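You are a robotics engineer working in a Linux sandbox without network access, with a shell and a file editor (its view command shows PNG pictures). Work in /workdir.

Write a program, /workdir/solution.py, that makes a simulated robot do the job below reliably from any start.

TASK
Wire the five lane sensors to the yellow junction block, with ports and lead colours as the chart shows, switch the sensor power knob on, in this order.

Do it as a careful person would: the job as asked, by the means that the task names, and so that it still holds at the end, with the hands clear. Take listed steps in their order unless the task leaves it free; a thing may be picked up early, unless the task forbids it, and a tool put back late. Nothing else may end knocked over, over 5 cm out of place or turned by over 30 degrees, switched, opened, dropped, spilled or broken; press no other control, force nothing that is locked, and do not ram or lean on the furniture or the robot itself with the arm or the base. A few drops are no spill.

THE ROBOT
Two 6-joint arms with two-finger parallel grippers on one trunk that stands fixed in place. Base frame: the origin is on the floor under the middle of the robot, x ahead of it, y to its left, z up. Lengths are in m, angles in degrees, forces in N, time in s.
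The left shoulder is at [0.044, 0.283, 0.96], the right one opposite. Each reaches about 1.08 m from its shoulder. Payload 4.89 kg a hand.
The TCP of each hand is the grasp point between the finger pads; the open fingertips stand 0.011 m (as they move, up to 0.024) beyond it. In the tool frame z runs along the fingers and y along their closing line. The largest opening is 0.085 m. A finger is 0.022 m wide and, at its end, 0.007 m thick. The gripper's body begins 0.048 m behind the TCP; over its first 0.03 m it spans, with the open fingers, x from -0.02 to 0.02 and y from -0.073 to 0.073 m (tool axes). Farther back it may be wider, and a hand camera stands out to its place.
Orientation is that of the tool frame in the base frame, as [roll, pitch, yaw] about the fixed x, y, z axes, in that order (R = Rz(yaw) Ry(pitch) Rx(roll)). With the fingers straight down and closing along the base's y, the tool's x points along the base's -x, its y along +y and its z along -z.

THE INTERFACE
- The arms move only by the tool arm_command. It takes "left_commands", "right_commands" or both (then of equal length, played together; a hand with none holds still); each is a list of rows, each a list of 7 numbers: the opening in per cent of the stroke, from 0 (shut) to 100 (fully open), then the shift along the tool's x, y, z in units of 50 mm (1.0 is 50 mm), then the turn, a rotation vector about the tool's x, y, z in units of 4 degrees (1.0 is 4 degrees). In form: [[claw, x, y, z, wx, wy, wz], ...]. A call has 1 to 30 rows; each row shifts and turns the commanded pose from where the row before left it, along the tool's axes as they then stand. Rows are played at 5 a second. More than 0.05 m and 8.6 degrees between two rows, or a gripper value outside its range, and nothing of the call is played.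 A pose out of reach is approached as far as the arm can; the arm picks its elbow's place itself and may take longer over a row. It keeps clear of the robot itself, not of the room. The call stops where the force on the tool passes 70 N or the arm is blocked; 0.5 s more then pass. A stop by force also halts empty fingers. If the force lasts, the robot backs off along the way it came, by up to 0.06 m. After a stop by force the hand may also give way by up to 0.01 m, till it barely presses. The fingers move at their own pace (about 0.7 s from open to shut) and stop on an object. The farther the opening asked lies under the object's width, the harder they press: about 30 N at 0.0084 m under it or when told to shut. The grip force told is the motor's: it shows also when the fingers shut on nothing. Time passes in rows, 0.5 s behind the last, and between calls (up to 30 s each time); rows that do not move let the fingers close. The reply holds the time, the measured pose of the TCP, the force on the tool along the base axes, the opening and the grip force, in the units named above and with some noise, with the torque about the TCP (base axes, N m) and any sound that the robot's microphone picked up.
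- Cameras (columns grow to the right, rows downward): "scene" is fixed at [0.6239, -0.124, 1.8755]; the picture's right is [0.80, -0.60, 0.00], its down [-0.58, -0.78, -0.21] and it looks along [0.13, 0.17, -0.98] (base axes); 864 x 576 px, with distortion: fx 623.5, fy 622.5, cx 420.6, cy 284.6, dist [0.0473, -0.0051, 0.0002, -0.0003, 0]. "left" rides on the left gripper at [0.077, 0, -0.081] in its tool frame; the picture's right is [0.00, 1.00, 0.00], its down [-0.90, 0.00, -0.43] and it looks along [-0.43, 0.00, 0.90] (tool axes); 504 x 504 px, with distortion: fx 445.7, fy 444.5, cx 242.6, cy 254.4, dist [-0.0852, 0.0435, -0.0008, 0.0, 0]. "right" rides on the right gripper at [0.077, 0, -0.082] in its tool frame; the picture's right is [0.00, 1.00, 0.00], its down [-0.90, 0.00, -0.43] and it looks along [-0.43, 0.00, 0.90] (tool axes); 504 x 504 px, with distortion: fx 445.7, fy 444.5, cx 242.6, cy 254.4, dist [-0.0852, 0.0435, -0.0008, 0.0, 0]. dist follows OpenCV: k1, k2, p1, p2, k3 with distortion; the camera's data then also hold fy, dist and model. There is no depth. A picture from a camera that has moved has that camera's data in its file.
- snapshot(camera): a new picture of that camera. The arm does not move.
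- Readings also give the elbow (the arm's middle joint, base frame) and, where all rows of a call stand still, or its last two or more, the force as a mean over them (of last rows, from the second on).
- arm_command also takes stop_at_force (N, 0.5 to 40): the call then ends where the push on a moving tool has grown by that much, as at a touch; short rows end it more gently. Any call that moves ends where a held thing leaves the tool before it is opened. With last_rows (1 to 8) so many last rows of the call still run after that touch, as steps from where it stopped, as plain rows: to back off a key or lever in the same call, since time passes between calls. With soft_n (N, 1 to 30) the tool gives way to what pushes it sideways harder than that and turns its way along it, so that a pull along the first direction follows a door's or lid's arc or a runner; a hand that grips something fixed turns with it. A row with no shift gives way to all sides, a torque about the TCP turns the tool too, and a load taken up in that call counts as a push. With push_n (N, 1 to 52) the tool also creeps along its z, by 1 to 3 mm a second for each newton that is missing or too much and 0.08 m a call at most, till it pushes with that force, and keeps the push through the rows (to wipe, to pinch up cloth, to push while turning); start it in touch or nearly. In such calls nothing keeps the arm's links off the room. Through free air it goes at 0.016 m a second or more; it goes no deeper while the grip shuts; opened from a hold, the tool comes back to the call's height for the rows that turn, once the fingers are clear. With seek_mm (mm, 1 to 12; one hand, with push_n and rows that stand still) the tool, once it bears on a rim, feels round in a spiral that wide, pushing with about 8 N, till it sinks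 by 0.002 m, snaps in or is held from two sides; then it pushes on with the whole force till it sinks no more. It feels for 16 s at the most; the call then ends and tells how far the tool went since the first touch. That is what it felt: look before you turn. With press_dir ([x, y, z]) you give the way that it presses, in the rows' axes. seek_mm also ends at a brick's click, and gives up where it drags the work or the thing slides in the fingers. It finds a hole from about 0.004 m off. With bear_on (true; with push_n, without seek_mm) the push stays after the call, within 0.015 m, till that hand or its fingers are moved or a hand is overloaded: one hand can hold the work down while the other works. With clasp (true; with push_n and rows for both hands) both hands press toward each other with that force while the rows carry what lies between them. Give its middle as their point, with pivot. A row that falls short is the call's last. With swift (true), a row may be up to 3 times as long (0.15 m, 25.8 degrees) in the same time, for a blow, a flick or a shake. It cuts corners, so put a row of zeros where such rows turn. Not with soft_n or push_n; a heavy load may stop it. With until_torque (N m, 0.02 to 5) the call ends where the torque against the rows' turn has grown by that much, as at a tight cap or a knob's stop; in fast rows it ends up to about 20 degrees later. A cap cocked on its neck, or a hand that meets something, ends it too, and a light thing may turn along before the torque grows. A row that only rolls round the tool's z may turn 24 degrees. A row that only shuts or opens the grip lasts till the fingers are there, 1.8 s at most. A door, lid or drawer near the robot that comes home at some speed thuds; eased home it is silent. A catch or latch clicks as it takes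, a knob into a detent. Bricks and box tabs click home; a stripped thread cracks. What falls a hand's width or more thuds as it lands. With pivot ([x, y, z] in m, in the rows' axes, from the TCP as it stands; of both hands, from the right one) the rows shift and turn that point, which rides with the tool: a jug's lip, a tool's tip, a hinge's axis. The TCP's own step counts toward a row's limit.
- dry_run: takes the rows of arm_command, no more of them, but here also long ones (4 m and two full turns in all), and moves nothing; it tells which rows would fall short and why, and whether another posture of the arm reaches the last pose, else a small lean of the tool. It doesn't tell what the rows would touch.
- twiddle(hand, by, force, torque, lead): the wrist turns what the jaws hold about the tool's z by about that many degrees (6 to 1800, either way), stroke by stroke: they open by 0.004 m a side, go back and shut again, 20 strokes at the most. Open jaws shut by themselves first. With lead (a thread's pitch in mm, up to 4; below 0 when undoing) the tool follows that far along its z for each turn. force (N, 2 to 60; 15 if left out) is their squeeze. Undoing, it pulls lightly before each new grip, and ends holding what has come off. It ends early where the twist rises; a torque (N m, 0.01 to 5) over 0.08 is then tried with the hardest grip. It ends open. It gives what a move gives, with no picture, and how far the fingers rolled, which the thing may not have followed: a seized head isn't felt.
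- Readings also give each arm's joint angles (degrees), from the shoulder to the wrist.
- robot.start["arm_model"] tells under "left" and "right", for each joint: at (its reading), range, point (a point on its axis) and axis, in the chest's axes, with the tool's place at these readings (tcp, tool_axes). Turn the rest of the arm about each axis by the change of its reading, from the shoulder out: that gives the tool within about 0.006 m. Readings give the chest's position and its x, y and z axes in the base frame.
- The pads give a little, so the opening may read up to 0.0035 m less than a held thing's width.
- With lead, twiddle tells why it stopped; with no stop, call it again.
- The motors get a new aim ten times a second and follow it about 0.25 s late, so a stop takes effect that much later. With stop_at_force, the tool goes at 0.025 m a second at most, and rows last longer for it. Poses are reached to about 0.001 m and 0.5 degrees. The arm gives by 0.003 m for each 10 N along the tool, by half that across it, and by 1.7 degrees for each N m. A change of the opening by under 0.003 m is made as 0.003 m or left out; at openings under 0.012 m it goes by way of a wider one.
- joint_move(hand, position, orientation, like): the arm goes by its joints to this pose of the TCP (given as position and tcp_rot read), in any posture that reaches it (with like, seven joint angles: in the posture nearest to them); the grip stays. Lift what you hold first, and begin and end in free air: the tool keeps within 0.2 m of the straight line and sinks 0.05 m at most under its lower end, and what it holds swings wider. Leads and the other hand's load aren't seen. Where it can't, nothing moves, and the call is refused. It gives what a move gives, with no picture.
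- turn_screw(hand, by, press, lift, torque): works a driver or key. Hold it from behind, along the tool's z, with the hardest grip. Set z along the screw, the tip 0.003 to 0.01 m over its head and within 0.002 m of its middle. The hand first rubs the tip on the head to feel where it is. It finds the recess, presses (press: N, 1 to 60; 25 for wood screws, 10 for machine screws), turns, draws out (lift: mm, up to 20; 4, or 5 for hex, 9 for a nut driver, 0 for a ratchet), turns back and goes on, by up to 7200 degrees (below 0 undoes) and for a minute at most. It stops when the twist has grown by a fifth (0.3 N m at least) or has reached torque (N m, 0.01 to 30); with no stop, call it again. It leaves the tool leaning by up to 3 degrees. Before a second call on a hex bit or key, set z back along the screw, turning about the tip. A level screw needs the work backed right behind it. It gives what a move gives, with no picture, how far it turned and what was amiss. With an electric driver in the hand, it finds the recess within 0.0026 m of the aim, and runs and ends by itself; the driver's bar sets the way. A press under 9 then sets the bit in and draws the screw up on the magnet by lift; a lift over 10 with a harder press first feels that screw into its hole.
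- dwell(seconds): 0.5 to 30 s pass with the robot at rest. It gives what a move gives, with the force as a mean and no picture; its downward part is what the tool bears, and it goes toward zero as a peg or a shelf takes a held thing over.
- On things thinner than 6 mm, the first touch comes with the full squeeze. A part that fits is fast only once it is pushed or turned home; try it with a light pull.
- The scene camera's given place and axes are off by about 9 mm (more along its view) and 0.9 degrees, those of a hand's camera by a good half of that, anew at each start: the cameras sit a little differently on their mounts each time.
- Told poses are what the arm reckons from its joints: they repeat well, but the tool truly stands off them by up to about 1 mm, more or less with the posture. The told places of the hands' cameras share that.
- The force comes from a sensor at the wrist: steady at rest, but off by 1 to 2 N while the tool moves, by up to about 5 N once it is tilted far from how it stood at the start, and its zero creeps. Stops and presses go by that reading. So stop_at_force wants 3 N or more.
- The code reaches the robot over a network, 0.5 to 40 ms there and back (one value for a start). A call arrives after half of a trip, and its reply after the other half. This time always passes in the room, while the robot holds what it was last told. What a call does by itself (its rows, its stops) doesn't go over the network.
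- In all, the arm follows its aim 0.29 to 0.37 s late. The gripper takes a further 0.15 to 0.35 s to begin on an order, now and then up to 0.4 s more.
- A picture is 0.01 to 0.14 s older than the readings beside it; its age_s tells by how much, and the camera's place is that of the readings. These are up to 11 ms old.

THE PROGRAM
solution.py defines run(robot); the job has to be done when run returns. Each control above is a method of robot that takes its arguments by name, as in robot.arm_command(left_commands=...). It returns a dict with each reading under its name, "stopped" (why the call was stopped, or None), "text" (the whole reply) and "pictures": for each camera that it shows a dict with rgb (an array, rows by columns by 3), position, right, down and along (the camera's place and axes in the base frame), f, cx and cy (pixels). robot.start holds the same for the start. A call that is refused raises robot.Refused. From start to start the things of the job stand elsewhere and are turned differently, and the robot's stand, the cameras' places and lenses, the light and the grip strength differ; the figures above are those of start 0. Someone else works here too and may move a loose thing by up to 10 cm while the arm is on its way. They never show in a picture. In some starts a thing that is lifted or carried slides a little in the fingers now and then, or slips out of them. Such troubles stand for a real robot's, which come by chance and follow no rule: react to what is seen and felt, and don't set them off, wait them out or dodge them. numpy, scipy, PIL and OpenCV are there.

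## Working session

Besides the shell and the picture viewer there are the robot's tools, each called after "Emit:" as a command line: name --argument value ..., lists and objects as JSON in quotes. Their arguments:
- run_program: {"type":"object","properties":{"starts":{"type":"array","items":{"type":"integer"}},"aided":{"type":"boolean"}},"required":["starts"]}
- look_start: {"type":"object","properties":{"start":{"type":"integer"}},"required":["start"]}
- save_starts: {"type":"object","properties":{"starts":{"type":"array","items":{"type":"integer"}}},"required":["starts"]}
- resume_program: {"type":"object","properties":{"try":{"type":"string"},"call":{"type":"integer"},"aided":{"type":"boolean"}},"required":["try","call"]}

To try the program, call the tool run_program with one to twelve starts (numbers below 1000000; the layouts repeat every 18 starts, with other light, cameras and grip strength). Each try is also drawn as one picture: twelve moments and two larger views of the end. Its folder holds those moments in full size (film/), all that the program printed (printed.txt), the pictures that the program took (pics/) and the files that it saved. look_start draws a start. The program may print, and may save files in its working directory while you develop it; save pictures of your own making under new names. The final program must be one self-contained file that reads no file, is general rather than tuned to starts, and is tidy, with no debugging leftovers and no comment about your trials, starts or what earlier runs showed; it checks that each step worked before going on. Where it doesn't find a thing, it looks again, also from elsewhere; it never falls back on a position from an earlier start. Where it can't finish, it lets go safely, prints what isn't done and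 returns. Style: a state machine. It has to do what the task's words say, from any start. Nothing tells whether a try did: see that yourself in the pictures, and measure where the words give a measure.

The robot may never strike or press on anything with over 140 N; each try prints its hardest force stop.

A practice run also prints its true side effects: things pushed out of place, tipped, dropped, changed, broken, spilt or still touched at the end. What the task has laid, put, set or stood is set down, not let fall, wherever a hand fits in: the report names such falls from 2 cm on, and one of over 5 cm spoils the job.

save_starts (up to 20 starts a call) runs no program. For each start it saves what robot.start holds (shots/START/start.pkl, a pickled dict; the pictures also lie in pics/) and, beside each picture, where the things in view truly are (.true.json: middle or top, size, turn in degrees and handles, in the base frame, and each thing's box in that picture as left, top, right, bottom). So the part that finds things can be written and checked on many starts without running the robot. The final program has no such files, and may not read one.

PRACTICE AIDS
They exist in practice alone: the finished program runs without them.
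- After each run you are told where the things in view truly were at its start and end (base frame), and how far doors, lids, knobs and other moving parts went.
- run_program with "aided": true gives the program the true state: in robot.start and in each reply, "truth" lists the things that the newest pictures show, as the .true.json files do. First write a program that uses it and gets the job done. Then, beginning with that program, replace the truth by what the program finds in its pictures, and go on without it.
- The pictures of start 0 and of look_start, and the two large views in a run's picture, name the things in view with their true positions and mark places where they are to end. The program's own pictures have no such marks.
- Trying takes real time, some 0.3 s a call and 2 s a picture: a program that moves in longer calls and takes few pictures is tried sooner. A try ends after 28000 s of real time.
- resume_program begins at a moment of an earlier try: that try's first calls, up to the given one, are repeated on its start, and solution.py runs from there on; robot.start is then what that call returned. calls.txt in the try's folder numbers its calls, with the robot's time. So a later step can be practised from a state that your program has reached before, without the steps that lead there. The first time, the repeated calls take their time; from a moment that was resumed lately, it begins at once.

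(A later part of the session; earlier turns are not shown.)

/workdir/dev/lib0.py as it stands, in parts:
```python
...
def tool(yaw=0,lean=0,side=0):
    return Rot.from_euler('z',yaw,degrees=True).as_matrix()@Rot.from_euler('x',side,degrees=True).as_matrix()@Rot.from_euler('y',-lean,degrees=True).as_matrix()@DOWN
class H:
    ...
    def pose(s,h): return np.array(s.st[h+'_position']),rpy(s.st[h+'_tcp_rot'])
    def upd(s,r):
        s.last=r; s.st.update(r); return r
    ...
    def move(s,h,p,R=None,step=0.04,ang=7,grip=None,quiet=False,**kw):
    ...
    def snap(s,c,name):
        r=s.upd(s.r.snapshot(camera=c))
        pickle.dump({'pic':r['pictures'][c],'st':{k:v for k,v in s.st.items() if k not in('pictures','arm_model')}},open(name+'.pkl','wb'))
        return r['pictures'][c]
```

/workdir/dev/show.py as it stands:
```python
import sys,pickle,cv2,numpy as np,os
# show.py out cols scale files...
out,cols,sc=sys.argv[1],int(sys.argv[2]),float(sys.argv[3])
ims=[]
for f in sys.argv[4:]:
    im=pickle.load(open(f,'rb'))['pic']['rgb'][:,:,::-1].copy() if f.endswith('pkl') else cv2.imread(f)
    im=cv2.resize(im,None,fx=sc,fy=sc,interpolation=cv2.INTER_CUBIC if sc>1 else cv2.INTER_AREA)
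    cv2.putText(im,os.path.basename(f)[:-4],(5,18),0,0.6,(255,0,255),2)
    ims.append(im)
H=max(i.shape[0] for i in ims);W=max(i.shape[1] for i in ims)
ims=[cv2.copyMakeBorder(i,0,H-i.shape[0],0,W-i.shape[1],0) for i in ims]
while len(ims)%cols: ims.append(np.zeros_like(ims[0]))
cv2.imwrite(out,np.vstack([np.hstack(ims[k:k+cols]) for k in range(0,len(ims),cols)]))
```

View /workdir/dev/o.png

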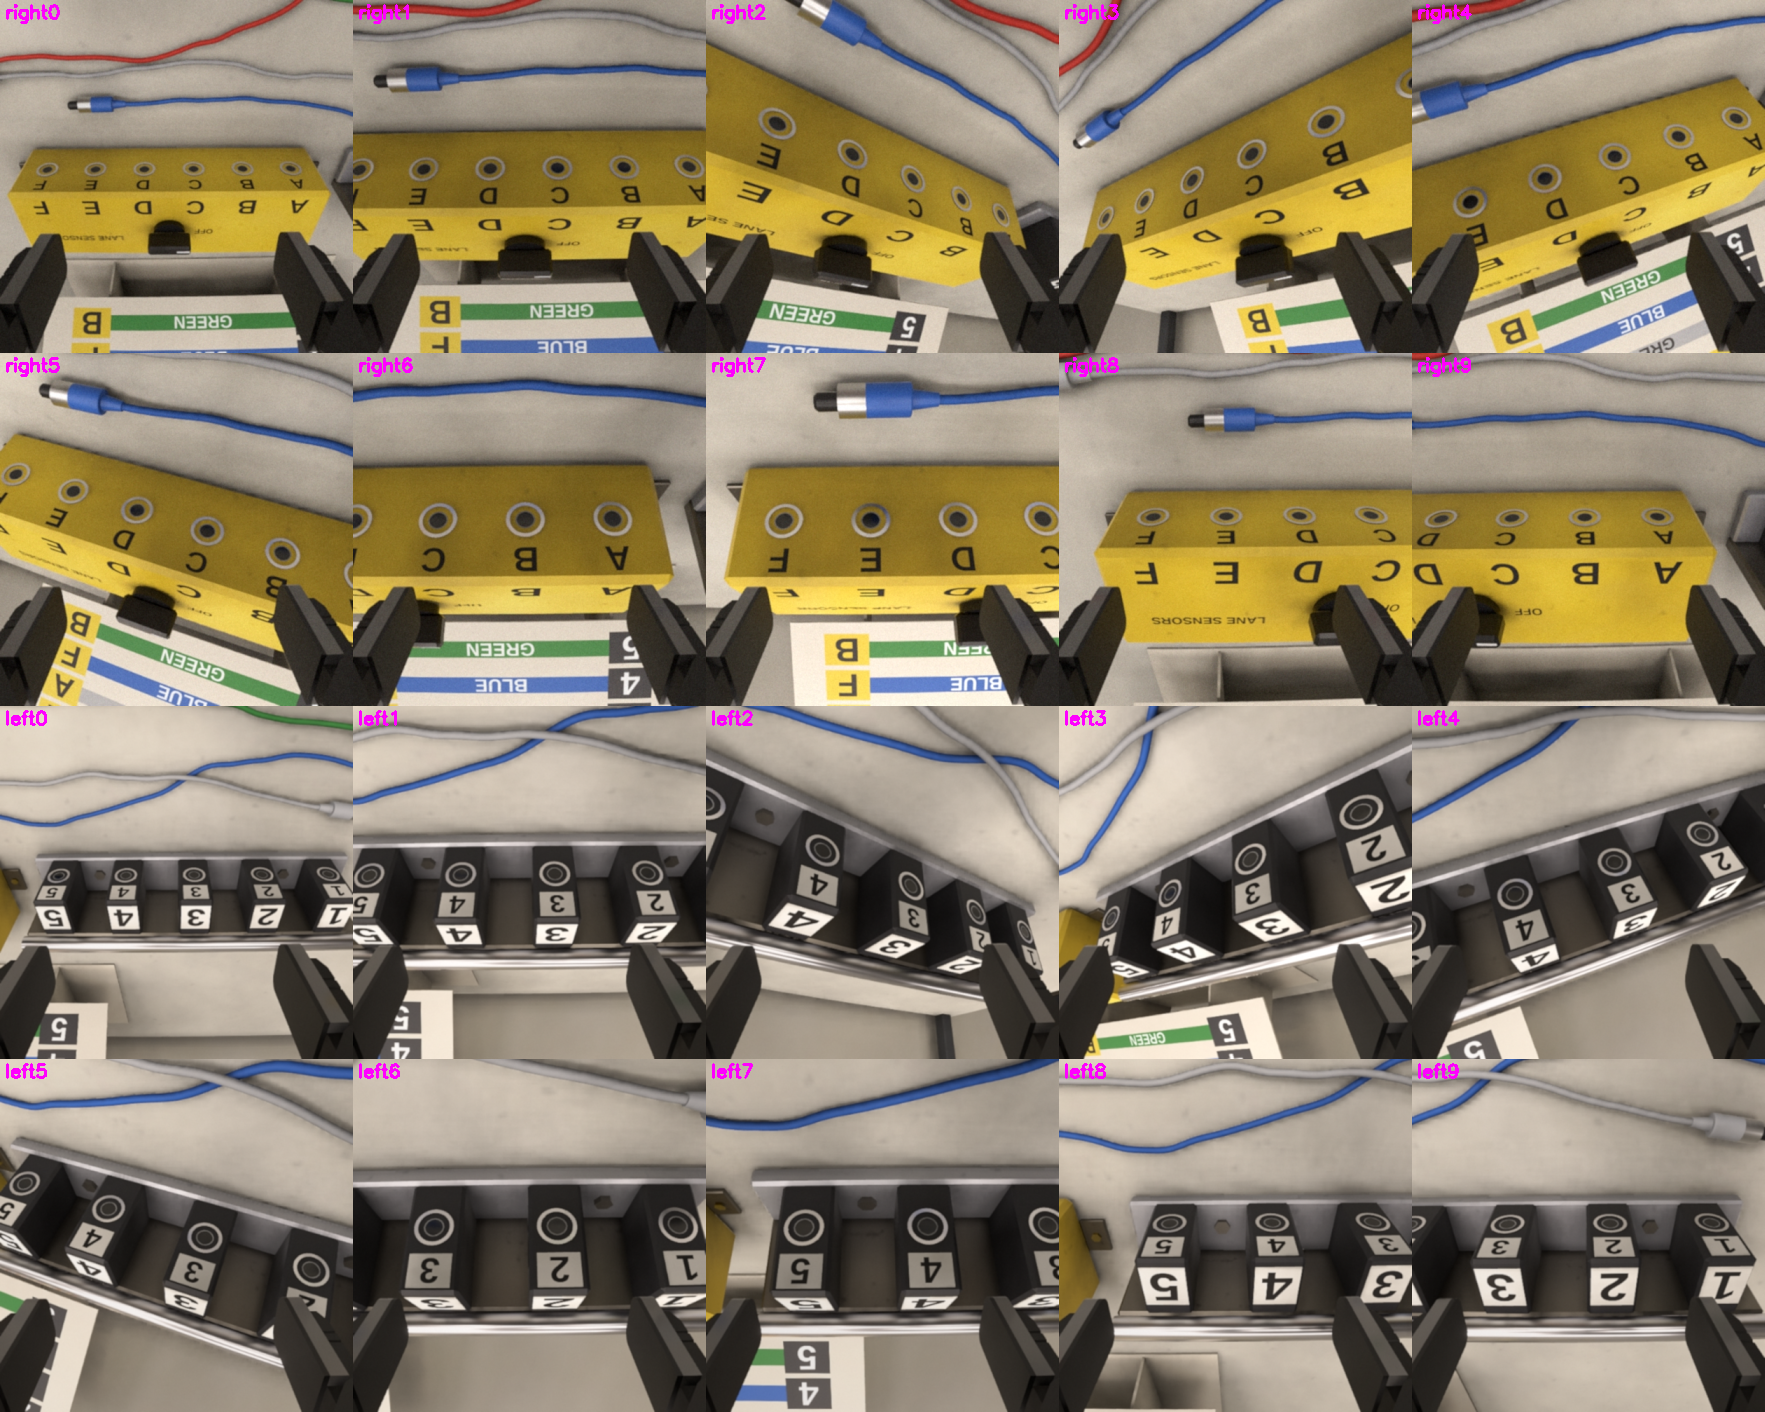

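```bash
cd /workdir; python3 dev/ba1.py
```

```text
mount [ 7.718e+01 -2.000e-02 -8.153e+01 -2.552e+01  1.100e-01  8.999e+01] [0.15 0.13 0.14 0.02 0.04 0.03]
right 42 [6 4 5 5 5 4 3 3 4 3] [ 0.26 -0.65 -0.49] [ 2.03 -0.12  0.12 10.55  8.38] 0.06100455035099733
[[ 0.8691 -0.1199  0.7797]
 [ 0.869  -0.0718  0.7797]
 [ 0.869  -0.0238  0.7796]
 [ 0.8689  0.0241  0.7796]
 [ 0.8688  0.0721  0.7796]
 [ 0.8687  0.1201  0.7797]]
mount [ 78.06   0.13 -81.34 -25.51   0.11  90.  ] [0.16 0.22 0.23 0.03 0.03 0.04]
left 8 [0 0 0 0 3 0 2 3] [-0.04  0.05 -0.26] [-4.34  2.02 -0.24 10.56  8.33] 0.0442395804341059
[[0.8606 0.2273 0.779 ]
 [0.859  0.2928 0.7799]
 [0.8591 0.3578 0.7798]
 [0.8591 0.4228 0.7798]]
mount [ 7.671e+01  4.000e-02 -8.131e+01 -2.549e+01 -1.000e-02  9.003e+01] [0.18 0.16 0.13 0.02 0.02 0.02]
right 40 [6 5 5 5 5 5 3 3 1 2] [ 0.14 -0.04  0.54] [ 0.42  0.66 -7.17 10.64  8.29] 0.09093039856401722
[[ 0.8695 -0.1201  0.7792]
 [ 0.8694 -0.072   0.7794]
 [ 0.8694 -0.024   0.7794]
 [ 0.8693  0.024   0.7796]
 [ 0.8692  0.072   0.7797]
 [ 0.8691  0.1199  0.7798]]
mount [ 7.646e+01 -7.000e-02 -8.096e+01 -2.549e+01  1.000e-02  9.000e+01] [0.16 0.28 0.17 0.02 0.03 0.02]
left 30 [4 4 3 4 3 4 3 2 2 1] [-0.4  -0.26  0.33] [ 3.62 -1.58 -0.49 10.71  8.22] 0.0745143601608182
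[[0.87   0.2299 0.7796]
 [0.8699 0.2951 0.7795]
 [0.8696 0.3601 0.7796]
 [0.8696 0.4251 0.7794]
 [0.8696 0.4902 0.7792]]
```

```bash
cd /workdir; cat >> dev/lib0.py <<'E'
import builtins
_log=open('log.txt','w')
def print(*a): builtins.print(*a,file=_log,flush=True)
def tplug(truth,col,side):
    P=sorted([np.array(t['centre']) for t in truth if t['name']==col+' plug'],key=lambda c:-c[1]*side)[0]
    C=np.array([t for t in truth if t['name']==col+' lead'][0]['corners'])
    c=C[np.argmin(np.linalg.norm(C-P,axis=1))]; d=P-c; d[2]=0
    return P,d/np.linalg.norm(d)
E
cat > dev/e3.py <<'E'
def run(robot):
    h=H(robot)
    ky=[t for t in robot.start['truth'] if 'knob' in t['name']][0]['pivot'][1]
    LEAN=15
    for col,sn,pt,off in (('red',1,2,(0,0)),('yellow',2,4,(0.002,0)),('blue',4,5,(0,0.002)),('green',5,1,(0.003,0))):
      for hand,side,y in (('left',1,ky+0.49-0.065*(sn-1)),('right',-1,ky+0.12-0.048*pt)):
        h.snap('scene','tmp'); P,d=tplug(h.last['truth'],col,side); print('==',col,hand,P,d)
        R=tool(np.degrees(np.arctan2(d[1],d[0])),LEAN); z=R[:,2]
        G=P-d*0.002; G[2]=0.7475
        tcp=G-z*0.0205
        h.move(hand,tcp+[0,0,0.10],R,grip=32)
        h.move(hand,tcp+[0,0,0.02],R); h.snap(hand,f'{col}_{hand}_0')
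        if col=='red':
            h.move(hand,tcp+[0,0,-0.008],R,stop_at_force=4,step=0.002); print('touch',h.pose(hand)[0]-tcp)
        h.move(hand,tcp,R)
        r=h.upd(robot.arm_command(**{hand+'_commands':[[0,0,0,0,0,0,0]]*3})); h.grip[hand]=0
        h.snap(hand,f'{col}_{hand}_1')
        h.move(hand,tcp+[0,0,0.07],R)
        R=tool(0,LEAN); home=np.array([0.87-0.0195,y+off[0],0.78+off[1]])-R[:,2]*0.0205
        h.move(hand,home+[-0.06,0,0.04],R); h.move(hand,home+[-0.02,0,0],R); h.snap(hand,f'{col}_{hand}_2'); print([t for t in h.last['truth'] if t['name']==col+' plug'])
        for s in np.arange(-0.012,0.0071,0.002):
            r=h.move(hand,home+[s,0,0],R,quiet=True); print(round(s,3),((h.pose(hand)[0]-home)*1000).round(1),r[hand+'_wrist_force'],r[hand+'_torque'],[l for l in r['text'].split('\n') if 'ound' in l or 'click' in l])
            if abs(r[hand+'_wrist_force'][0])>32: break
        h.snap(hand,f'{col}_{hand}_3')
        h.move(hand,home+[0.0,0,0],R)
        h.move(hand,home,R,grip=32); h.move(hand,home+[-0.02,0,0.07],R); h.snap(hand,f'{col}_{hand}_4');print([t for t in h.last['truth'] if t['name']==col+' plug'])
        h.move(hand,[0.6,ky+0.15+side*0.5,0.95],tool(0,0))
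      h.snap('scene',col+'_scene')
E
cat dev/lib0.py dev/e3.py > solution.py
```

```text
(no output)
```

Emit:
run_program --starts '[0]' --aided true

```text
start 0: the program ran to its end; ended at 230 s after 222 calls; force stops 0; side effects: none; picture: runs/004_start0/film.png
truly, at the start (base frame, m): yellow lead middle [0.608, 0.093, 0.743]; yellow plug middle [0.598, 0.436, 0.747], turned 7.0 degrees; yellow plug middle [0.618, -0.249, 0.747], turned 6.0 degrees; red lead middle [0.66, 0.127, 0.743]; red plug middle [0.649, 0.481, 0.747], turned 5.0 degrees; red plug middle [0.671, -0.227, 0.747], turned 4.0 degrees; blue lead middle [0.704, 0.1, 0.743]; blue plug middle [0.705, 0.442, 0.747], turned 10.0 degrees; blue plug middle [0.705, -0.242, 0.747], turned 3.0 degrees; green lead middle [0.743, 0.027, 0.743]; green plug middle [0.746, 0.381, 0.747], turned 172.0 degrees; green plug middle [0.742, -0.328, 0.747], turned 168.0 degrees; grey lead middle [0.833, 0.141, 0.743]; grey plug middle [0.822, 0.483, 0.747], turned 176.0 degrees; grey plug middle [0.845, -0.201, 0.747], turned 179.0 degrees; sensor power knob middle [0.918, -0.075, 0.829], turned to 0.0 degrees (shut 0.0, open 90.0)
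truly, at the end (base frame, m): yellow lead middle [0.726, 0.097, 0.755]; yellow plug middle [0.852, 0.349, 0.78], turned -79.0 degrees; yellow plug middle [0.852, -0.146, 0.78], turned -93.0 degrees; red lead middle [0.732, 0.096, 0.763]; red plug middle [0.826, 0.263, 0.758], turned -180.0 degrees; red plug middle [0.853, -0.051, 0.78], turned -111.0 degrees; blue lead middle [0.709, 0.023, 0.756]; blue plug middle [0.853, 0.219, 0.78], turned 49.0 degrees; blue plug middle [0.853, -0.195, 0.781], turned -81.0 degrees; green lead middle [0.743, 0.116, 0.747]; green plug middle [0.774, 0.437, 0.748], turned 7.0 degrees; green plug middle [0.841, -0.012, 0.75], turned -35.0 degrees; grey lead middle [0.835, 0.14, 0.743]; grey plug middle [0.821, 0.482, 0.748], turned 175.0 degrees; grey plug middle [0.846, -0.202, 0.748], turned 16.0 degrees; sensor power knob middle [0.918, -0.075, 0.829], turned to 0.0 degrees (shut 0.0, open 90.0)
truly, parts that move: sensor power knob turns from 0 (shut) to 90 (open) degrees: 0 at the start, 0 to 0 on the way, 0 at the end
```

```bash
cd /workdir; sed -e "s/'size': \[0.015, 0.015, 0.055\], //g; s/ pics \[\]//" runs/004_start0/log.txt | head -64 | cut -c1-230; python3 dev/show.py dev/o.png 5 0.7 runs/004_start0/{red,yellow}_{left,right}_?.pkl; python3 dev/show.py dev/o2.png 2 1 runs/004_start0/{red,yellow,blue,green}_scene.pkl
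```

```text
== red left [0.649 0.481 0.747] [-0.03996804  0.99920096  0.        ]
t=3.5 left to [0.6493 0.4737 0.8673] err [0.4 0.2 0.4] 0.27 F [-0.7, -0.1, 0.7] gap 0.0273 gf 0.2 stop None
t=4.8 left to [0.6493 0.4737 0.7873] err [ 0.5 -0.  -0.8] 0.40 F [-0.3, -0.3, 0.9] gap 0.0273 gf 0.0 stop None
t=8.0 left to [0.6493 0.4737 0.7593] err [ 0.8 -0.1  6.6] 0.35 F [-0.7, -0.4, 1.6] gap 0.0273 gf 0.1 stop stopped in row 13 (left hand): the force on the tool changed by as much as was asked; the commanded pose now lies on the row
touch [ 0.000808   -0.00010005 -0.00140148]
t=8.8 left to [0.6493 0.4737 0.7673] err [ 0.2  0.3 -0.2] 0.27 F [-0.8, 0.1, 0.8] gap 0.0273 gf 0.1 stop None
t=11.6 left to [0.6493 0.4737 0.8373] err [-0.4 -0.1  0.4] 0.15 F [-0.5, -0.1, -0.4] gap 0.0147 gf 29.6 stop None
t=15.0 left to [0.7852 0.415  0.8398] err [-1.  -0.2 -0. ] 0.22 F [-1.2, -0.7, -0.9] gap 0.0147 gf 30.3 stop None
t=16.1 left to [0.8252 0.415  0.7998] err [ 0.1 -0.2  0.3] 0.16 F [-1.1, -1.2, -0.4] gap 0.0147 gf 29.6 stop None
[{'name': 'red plug', 'centre': [0.832, 0.415, 0.781], 'yaw': -45.0, 'tilt': 91, 'foot_top_z': [0.773, 0.789]}, {'name': 'red plug', 'centre': [0.67, -0.214, 0.748], 'yaw': -178.0, 'tilt': 90, 'foot_top_z': [0.739, 0.756]}]
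-0.012 [-11.4  -0.5  -0.2] [-1.2, -0.9, -0.6] [0.07, -0.18, 0.04] []
-0.01 [-9.9 -0.1 -0.1] [-1.2, -0.9, -0.6] [0.08, -0.17, 0.03] []
-0.008 [-8.3  0.  -0.1] [-3.1, -3.2, -2.7] [0.04, -0.07, -0.04] []
-0.006 [-6.6  0.1 -0.2] [-5.7, -2.6, -2.4] [0.04, -0.01, -0.02] []
-0.004 [-4.8  0.1 -0.7] [-7.0, -2.9, -2.6] [0.1, -0.05, 0.0] []
-0.002 [-3.7 -0.2 -0.1] [-11.5, -2.6, -2.6] [0.06, 0.09, -0.01] []
0.0 [ 0.5  0.2 -0.6] [-10.5, -3.2, -2.9] [0.01, 0.03, -0.03] []
0.002 [ 1.4  0.  -0.3] [-11.8, -2.5, -4.1] [0.01, 0.09, -0.03] []
0.004 [ 1.6  0.  -0.2] [-18.6, -2.5, -2.9] [0.0, 0.2, -0.06] []
0.006 [ 3.4  0.1 -0.6] [-29.0, -2.0, -1.9] [0.0, 0.32, -0.01] []
t=26.0 left to [0.8452 0.415  0.7998] err [ 3.1  0.  -0.9] 0.51 F [-17.9, -2.7, -5.5] gap 0.0147 gf 29.5 stop None
t=27.4 left to [0.8452 0.415  0.7998] err [4.8 0.7 4.3] 1.33 F [-1.3, -0.6, -0.6] gap 0.0269 gf 0.0 stop None
t=28.5 left to [0.8252 0.415  0.8698] err [-0.1 -0.4 -0.7] 0.42 F [-1.0, -0.7, -1.1] gap 0.0269 gf 0.1 stop None
[{'name': 'red plug', 'centre': [0.854, 0.415, 0.78], 'yaw': -87.0, 'tilt': 90, 'foot_top_z': [0.772, 0.788]}, {'name': 'red plug', 'centre': [0.673, -0.207, 0.748], 'yaw': 178.0, 'tilt': 90, 'foot_top_z': [0.74, 0.755]}]
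t=30.8 left to [0.6   0.575 0.95 ] err [ 0.4 -0.7  1.7] 0.35 F [0.0, -0.3, -0.4] gap 0.0269 gf 0.2 stop None
== red right [ 0.673 -0.207  0.748] [ 0. -1.  0.]
t=34.0 right to [ 0.673  -0.1997  0.8673] err [-0.3  0.1  0.2] 0.39 F [0.9, 0.1, 1.0] gap 0.0273 gf 0.0 stop None
t=35.3 right to [ 0.673  -0.1997  0.7873] err [ 0.1  0.1 -0.3] 0.35 F [0.3, 0.0, 0.8] gap 0.0273 gf 0.0 stop None
t=38.7 right to [ 0.673  -0.1997  0.7593] err [0.1 0.3 6.1] 0.23 F [0.7, 0.1, 0.7] gap 0.0275 gf 0.0 stop stopped in row 14 (right hand): the force on the tool changed by as much as was asked; the commanded pose now lies on the ro
touch [ 1.00000000e-04  2.94209575e-04 -1.90147944e-03]
t=39.5 right to [ 0.673  -0.1997  0.7673] err [ 0.  -0.   0.2] 0.32 F [1.1, 0.8, 0.3] gap 0.0273 gf 0.0 stop None
t=42.2 right to [ 0.673  -0.1997  0.8373] err [-0.8 -0.6 -0.2] 0.22 F [0.8, 0.7, 0.2] gap 0.0147 gf 30.1 stop None
t=45.5 right to [ 0.7852 -0.051   0.8398] err [ 0.4  1.1 -0.5] 0.41 F [0.8, 0.1, -1.1] gap 0.0147 gf 29.5 stop None
t=46.6 right to [ 0.8252 -0.051   0.7998] err [-0.4 -1.1 -0. ] 0.14 F [1.0, 0.1, -1.1] gap 0.0147 gf 29.5 stop None
[{'name': 'red plug', 'centre': [0.854, 0.415, 0.78], 'yaw': -87.0, 'tilt': 90, 'foot_top_z': [0.772, 0.788]}, {'name': 'red plug', 'centre': [0.832, -0.052, 0.78], 'yaw': -96.0, 'tilt': 90, 'foot_top_z': [0.772, 0.788]}]
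-0.012 [-12.5   0.7  -0.1] [0.7, -0.3, -0.5] [0.03, 0.07, 0.0] []
-0.01 [-9.6 -0.1 -0.2] [0.2, 1.2, -0.9] [-0.04, 0.07, -0.01] []
-0.008 [-8.2 -0.6  0.2] [-2.0, 0.0, -2.6] [-0.12, 0.14, -0.07] []
-0.006 [-7.1 -0.3 -0. ] [-4.8, -2.2, -1.1] [-0.15, 0.08, -0.14] []
-0.004 [-4.6  0.   0.1] [-7.2, -2.9, -0.6] [-0.01, 0.27, -0.09] []
-0.002 [-3.4 -0.1  0.2] [-12.4, -3.5, -1.0] [-0.1, 0.33, -0.15] []
0.0 [ 0.8 -0.3 -0. ] [-9.9, -3.1, -0.5] [-0.16, 0.15, -0.14] []
0.002 [ 0.8 -0.3  0.1] [-11.8, -3.6, -0.3] [-0.19, 0.2, -0.15] []
0.004 [ 1.7 -0.3 -0. ] [-20.0, -7.0, 1.1] [-0.2, 0.38, -0.2] []
0.006 [ 5.8 -0.3  0.5] [-21.3, -7.8, 2.7] [-0.21, 0.48, -0.15] []
t=56.0 right to [ 0.8452 -0.051   0.7998] err [ 5.3 -0.3  0.2] 0.92 F [-5.6, -6.8, 0.4] gap 0.0147 gf 29.7 stop None
t=57.5 right to [ 0.8452 -0.051   0.7998] err [ 1.   2.9 -0.8] 0.22 F [1.5, 0.3, -1.4] gap 0.0273 gf 0.1 stop None
t=58.5 right to [ 0.8252 -0.051   0.8698] err [ 0.1 -1.5 -0.1] 0.16 F [1.1, -0.3, -1.1] gap 0.0273 gf 0.0 stop None
[{'name': 'red plug', 'centre': [0.854, 0.415, 0.78], 'yaw': -86.0, 'tilt': 90, 'foot_top_z': [0.772, 0.788]}, {'name': 'red plug', 'centre': [0.853, -0.051, 0.78], 'yaw': -113.0, 'tilt': 91, 'foot_top_z': [0.772, 0.788]}]
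t=61.6 right to [ 0.6   -0.425  0.95 ] err [0.1 0.7 0.3] 0.22 F [1.1, 0.4, -0.6] gap 0.0273 gf 0.1 stop None
== yellow left [0.598 0.436 0.747] [-0.03843312  0.99926117  0.        ]
t=65.1 left to [0.5983 0.4287 0.8673] err [ 0.5 -0.2 -0. ] 0.41 F [-0.3, 0.5, 0.3] gap 0.0269 gf 0.0 stop None
t=66.3 left to [0.5983 0.4287 0.7873] err [-1.7  0.2  0.3] 0.30 F [-0.3, 0.4, 0.8] gap 0.0269 gf 0.0 stop None
t=67.2 left to [0.5983 0.4287 0.7673] err [ 0.4  0.  -0.2] 0.30 F [-0.4, -0.1, 1.0] gap 0.0269 gf 0.0 stop None
t=69.9 left to [0.5983 0.4287 0.8373] err [-0.2 -0.1  0.3] 0.56 F [-0.5, -0.1, 0.1] gap 0.0147 gf 29.7 stop None
t=73.4 left to [0.7852 0.352  0.8398] err [ 0.7  1.2 -0.2] 0.44 F [-1.4, -0.4, -1.1] gap 0.0147 gf 29.4 stop None
t=74.5 left to [0.8252 0.352  0.7998] err [-0.3 -0.4  0.4] 0.22 F [-1.3, -0.6, -0.8] gap 0.0147 gf 29.6 stop None
[{'name': 'yellow plug', 'centre': [0.832, 0.352, 0.78], 'yaw': -91.0, 'tilt': 90, 'foot_top_z': [0.773, 0.788]}, {'name': 'yellow plug', 'centre': [0.617, -0.234, 0.748], 'yaw': 179.0, 'tilt': 90, 'foot_top_z': [0.74, 0.755]}]
-0.012 [-12.2   0.1  -0.3] [-1.1, -0.7, -1.0] [0.05, -0.19, 0.03] []
-0.01 [-9.8  0.4  0.1] [-1.4, -0.5, -1.0] [0.02, -0.22, 0.02] []
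-0.008 [-8.  -1.7 -0.2] [-3.3, -3.9, -1.2] [0.09, -0.17, -0.04] []
-0.006 [-7.4 -1.2 -0. ] [-7.4, -7.7, -0.1] [-0.05, -0.1, -0.2] []
-0.004 [-4.6 -1.6 -0.3] [-9.2, -9.9, 0.4] [-0.16, -0.1, -0.27] []
-0.002 [-3.9 -1.1 -0.1] [-13.6, -13.8, -0.5] [-0.22, -0.05, -0.39] []
```

```bash
cd /workdir; sed -e "s/'size': \[0.015, 0.015, 0.055\], //g; s/ pics \[\]//; s/, 'foot_top_z': \[[0-9., ]*\]//g; s/'name': //g" runs/004_start0/log.txt | tail -n +65 | grep -v "^t=" | cut -c1-170; grep -ri "click\|sound" runs/004_start0/*.txt | head
```

```text
0.0 [ 0.8 -1.6 -0.5] [-10.8, -16.5, -1.1] [-0.24, -0.07, -0.43] []
0.002 [ 1.2 -1.3 -0.4] [-13.4, -18.6, -0.7] [-0.29, -0.06, -0.47] []
0.004 [ 1.4 -1.2 -0.2] [-20.0, -22.2, -0.4] [-0.33, 0.06, -0.48] []
0.006 [ 6.  -1.3 -0.5] [-21.6, -25.3, -1.5] [-0.41, 0.2, -0.46] []
[{'yellow plug', 'centre': [0.852, 0.351, 0.78], 'yaw': -90.0, 'tilt': 91}, {'yellow plug', 'centre': [0.616, -0.222, 0.748], 'yaw': 176.0, 'tilt': 90}]
== yellow right [ 0.616 -0.222  0.748] [-0.03996804 -0.99920096  0.        ]
[{'yellow plug', 'centre': [0.852, 0.351, 0.78], 'yaw': -89.0, 'tilt': 91}, {'yellow plug', 'centre': [0.832, -0.145, 0.781], 'yaw': -104.0, 'tilt': 90}]
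-0.012 [-11.8  -0.2  -0.2] [1.6, 0.1, -1.3] [-0.04, 0.16, -0.03] []
-0.01 [-10.3   0.9   0.1] [1.0, -0.1, -0.6] [0.0, 0.1, -0.02] []
-0.008 [-9.8  0.   0.2] [-3.6, 1.4, -0.6] [0.05, 0.21, 0.06] []
-0.006 [-9.6  0.3  0.4] [-18.3, -0.1, 2.0] [-0.12, 0.35, -0.04] []
-0.004 [-6.  -0.1 -1.6] [-22.1, -0.7, 1.0] [-0.04, 0.57, 0.01] []
-0.002 [ 0.2 -2.2 -1.9] [-17.5, -4.2, -2.7] [-0.1, 0.42, -0.14] []
0.0 [ 0.3 -1.8 -1.8] [-15.5, -8.2, -6.2] [-0.26, 0.38, -0.26] []
0.002 [ 2.4 -1.4  1. ] [-13.5, -11.7, -4.9] [-0.24, 0.42, -0.32] []
0.004 [ 4.7 -1.5  0.8] [-14.0, -13.9, -2.5] [-0.35, 0.41, -0.33] []
0.006 [ 6.3 -1.3  1.1] [-12.5, -16.8, -2.5] [-0.3, 0.26, -0.37] []
[{'yellow plug', 'centre': [0.852, 0.351, 0.78], 'yaw': -89.0, 'tilt': 91}, {'yellow plug', 'centre': [0.852, -0.146, 0.78], 'yaw': -90.0, 'tilt': 90}]
== blue left [0.705 0.443 0.748] [0. 1. 0.]
[{'blue plug', 'centre': [0.832, 0.221, 0.782], 'yaw': 92.0, 'tilt': 90}, {'blue plug', 'centre': [0.704, -0.257, 0.748], 'yaw': 179.0, 'tilt': 90}]
-0.012 [-11.8  -0.7  -0.3] [-1.7, -0.8, -0.5] [0.1, -0.27, 0.02] []
-0.01 [-10.3   0.3   0.2] [-1.8, -0.3, -0.8] [0.03, -0.28, 0.0] []
-0.008 [-8.1  0.  -0.8] [-3.6, -0.2, -2.7] [0.04, -0.11, 0.0] []
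-0.006 [-7.  -0.2 -0.8] [-5.7, -0.1, -3.7] [0.04, -0.03, 0.02] []
-0.004 [-4.6 -0.5 -0.9] [-7.5, -0.6, -5.0] [0.02, 0.08, -0.01] []
-0.002 [-3.7 -0.4 -0.8] [-12.3, -0.7, -4.6] [0.04, 0.11, 0.01] []
0.0 [-2.3  0.1 -0.8] [-20.5, -1.8, -4.7] [0.11, 0.3, 0.01] []
0.002 [ 1.3  0.  -0.9] [-21.3, -1.1, -8.1] [0.05, 0.26, -0.01] []
0.004 [ 2.2  0.1 -0.6] [-26.9, -1.7, -7.9] [0.04, 0.35, 0.01] []
0.006 [ 6.6  0.1 -0.4] [-23.8, -0.4, -9.9] [0.03, 0.28, 0.0] []
[{'blue plug', 'centre': [0.853, 0.22, 0.781], 'yaw': 137.0, 'tilt': 88}, {'blue plug', 'centre': [0.703, -0.267, 0.748], 'yaw': 171.0, 'tilt': 90}]
== blue right [ 0.703 -0.267  0.748] [-0.1579905  -0.98744063  0.        ]
[{'blue plug', 'centre': [0.853, 0.22, 0.781], 'yaw': 135.0, 'tilt': 88}, {'blue plug', 'centre': [0.833, -0.195, 0.782], 'yaw': -90.0, 'tilt': 90}]
-0.012 [-12.5   0.5  -0.3] [1.0, -0.3, -1.0] [0.02, 0.08, -0.03] []
-0.01 [-9.7 -0.3 -0.4] [1.1, -0.7, -0.7] [0.09, 0.1, 0.01] []
-0.008 [-8.7 -0.2 -0.4] [-0.9, -0.4, -3.2] [-0.02, 0.28, -0.04] []
-0.006 [-7.4  0.2 -1.1] [-3.0, -0.1, -3.7] [-0.07, 0.32, -0.05] []
-0.004 [-4.8 -0.1 -0.8] [-6.7, -0.4, -6.6] [-0.1, 0.35, -0.08] []
-0.002 [-3.6 -0.2 -1. ] [-11.7, -2.1, -6.3] [-0.07, 0.37, -0.09] []
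0.0 [-0.6 -0.1 -0.4] [-12.5, -2.8, -7.1] [-0.09, 0.51, -0.13] []
0.002 [ 0.8 -0.3 -0.4] [-17.0, -1.8, -6.7] [-0.08, 0.47, -0.11] []
0.004 [ 0.9 -0.1 -0.4] [-27.6, -3.5, -5.5] [-0.05, 0.54, -0.12] []
0.006 [ 7.7 -0.6  0.4] [-22.4, -4.5, -5.8] [-0.15, 0.59, -0.23] []
[{'blue plug', 'centre': [0.853, 0.22, 0.781], 'yaw': 134.0, 'tilt': 88}, {'blue plug', 'centre': [0.853, -0.195, 0.781], 'yaw': -78.0, 'tilt': 88}]
== green left [0.746 0.381 0.747] [0. 1. 0.]
[{'green plug', 'centre': [0.771, 0.383, 0.748], 'yaw': 163.0, 'tilt': 90}, {'green plug', 'centre': [0.745, -0.324, 0.748], 'yaw': 165.0, 'tilt': 90}]
-0.012 [-11.3  -0.4  -1. ] [-2.0, -0.4, -0.9] [0.07, -0.27, 0.03] []
-0.01 [-10.8   0.2   0.5] [-1.9, -0.7, -0.6] [0.09, -0.24, 0.03] []
-0.008 [-7.7 -0.1 -0.5] [-1.5, -0.7, -0.8] [0.11, -0.18, 0.04] []
-0.006 [-5.4 -0.2  0.3] [-1.3, -0.2, -0.6] [0.02, -0.15, 0.0] []
-0.004 [-4.4  0.3  0.2] [-1.3, -0.4, -0.4] [0.03, -0.15, 0.03] []
-0.002 [-2.5  0.  -0.5] [-1.9, -0.7, -0.8] [0.09, -0.24, 0.05] []
0.0 [0.5 0.3 0.4] [-2.0, -0.3, -0.7] [0.05, -0.24, 0.01] []
0.002 [ 1.9 -0.6 -0.4] [-1.7, -0.5, -0.6] [0.07, -0.19, 0.05] []
0.004 [ 3.1 -0.2  0.6] [-4.1, -1.8, -0.6] [0.09, -0.16, 0.04] []
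0.006 [ 4.6 -0.9 -0. ] [-11.6, -2.5, 1.0] [0.05, -0.13, 0.03] []
[{'green plug', 'centre': [0.771, 0.383, 0.748], 'yaw': 163.0, 'tilt': 90}, {'green plug', 'centre': [0.745, -0.324, 0.748], 'yaw': 165.0, 'tilt': 90}]
== green right [ 0.745 -0.324  0.748] [ 0. -1.  0.]
[{'green plug', 'centre': [0.772, 0.432, 0.748], 'yaw': 6.0, 'tilt': 90}, {'green plug', 'centre': [0.834, 0.0, 0.78], 'yaw': -92.0, 'tilt': 90}]
-0.012 [-12.1  -0.2   0.6] [1.0, 0.4, -0.5] [-0.11, 0.11, -0.04] []
-0.01 [-10.6   0.1  -0.5] [0.9, -0.1, -0.4] [-0.01, 0.16, -0.01] []
-0.008 [-10.5   0.2  -0.2] [-7.9, -2.6, -0.5] [-0.03, 0.32, -0.07] []
-0.006 [-9.6  0.  -0.1] [-19.7, -2.9, 1.5] [-0.1, 0.43, -0.07] []
-0.004 [-4.8  0.4  0.4] [-22.1, -2.3, 0.6] [-0.17, 0.57, -0.07] []
-0.002 [0.1 0.8 1. ] [-17.7, -1.9, 1.8] [0.05, 0.45, 0.0] []
0.0 [0.2 0.9 1.1] [-14.2, 1.3, 3.7] [0.12, 0.31, 0.09] []
0.002 [0.6 0.9 0.4] [-19.0, 1.4, 5.2] [0.03, 0.44, 0.05] []
0.004 [ 3.5  0.7 -1.7] [-19.5, 4.0, 1.8] [0.08, 0.47, 0.1] []
0.006 [ 5.4  0.4 -1.7] [-20.7, 5.8, -0.4] [0.06, 0.5, 0.1] []
[{'green plug', 'centre': [0.774, 0.437, 0.748], 'yaw': 7.0, 'tilt': 90}, {'green plug', 'centre': [0.841, -0.012, 0.75], 'yaw': -35.0, 'tilt': 82}]
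```

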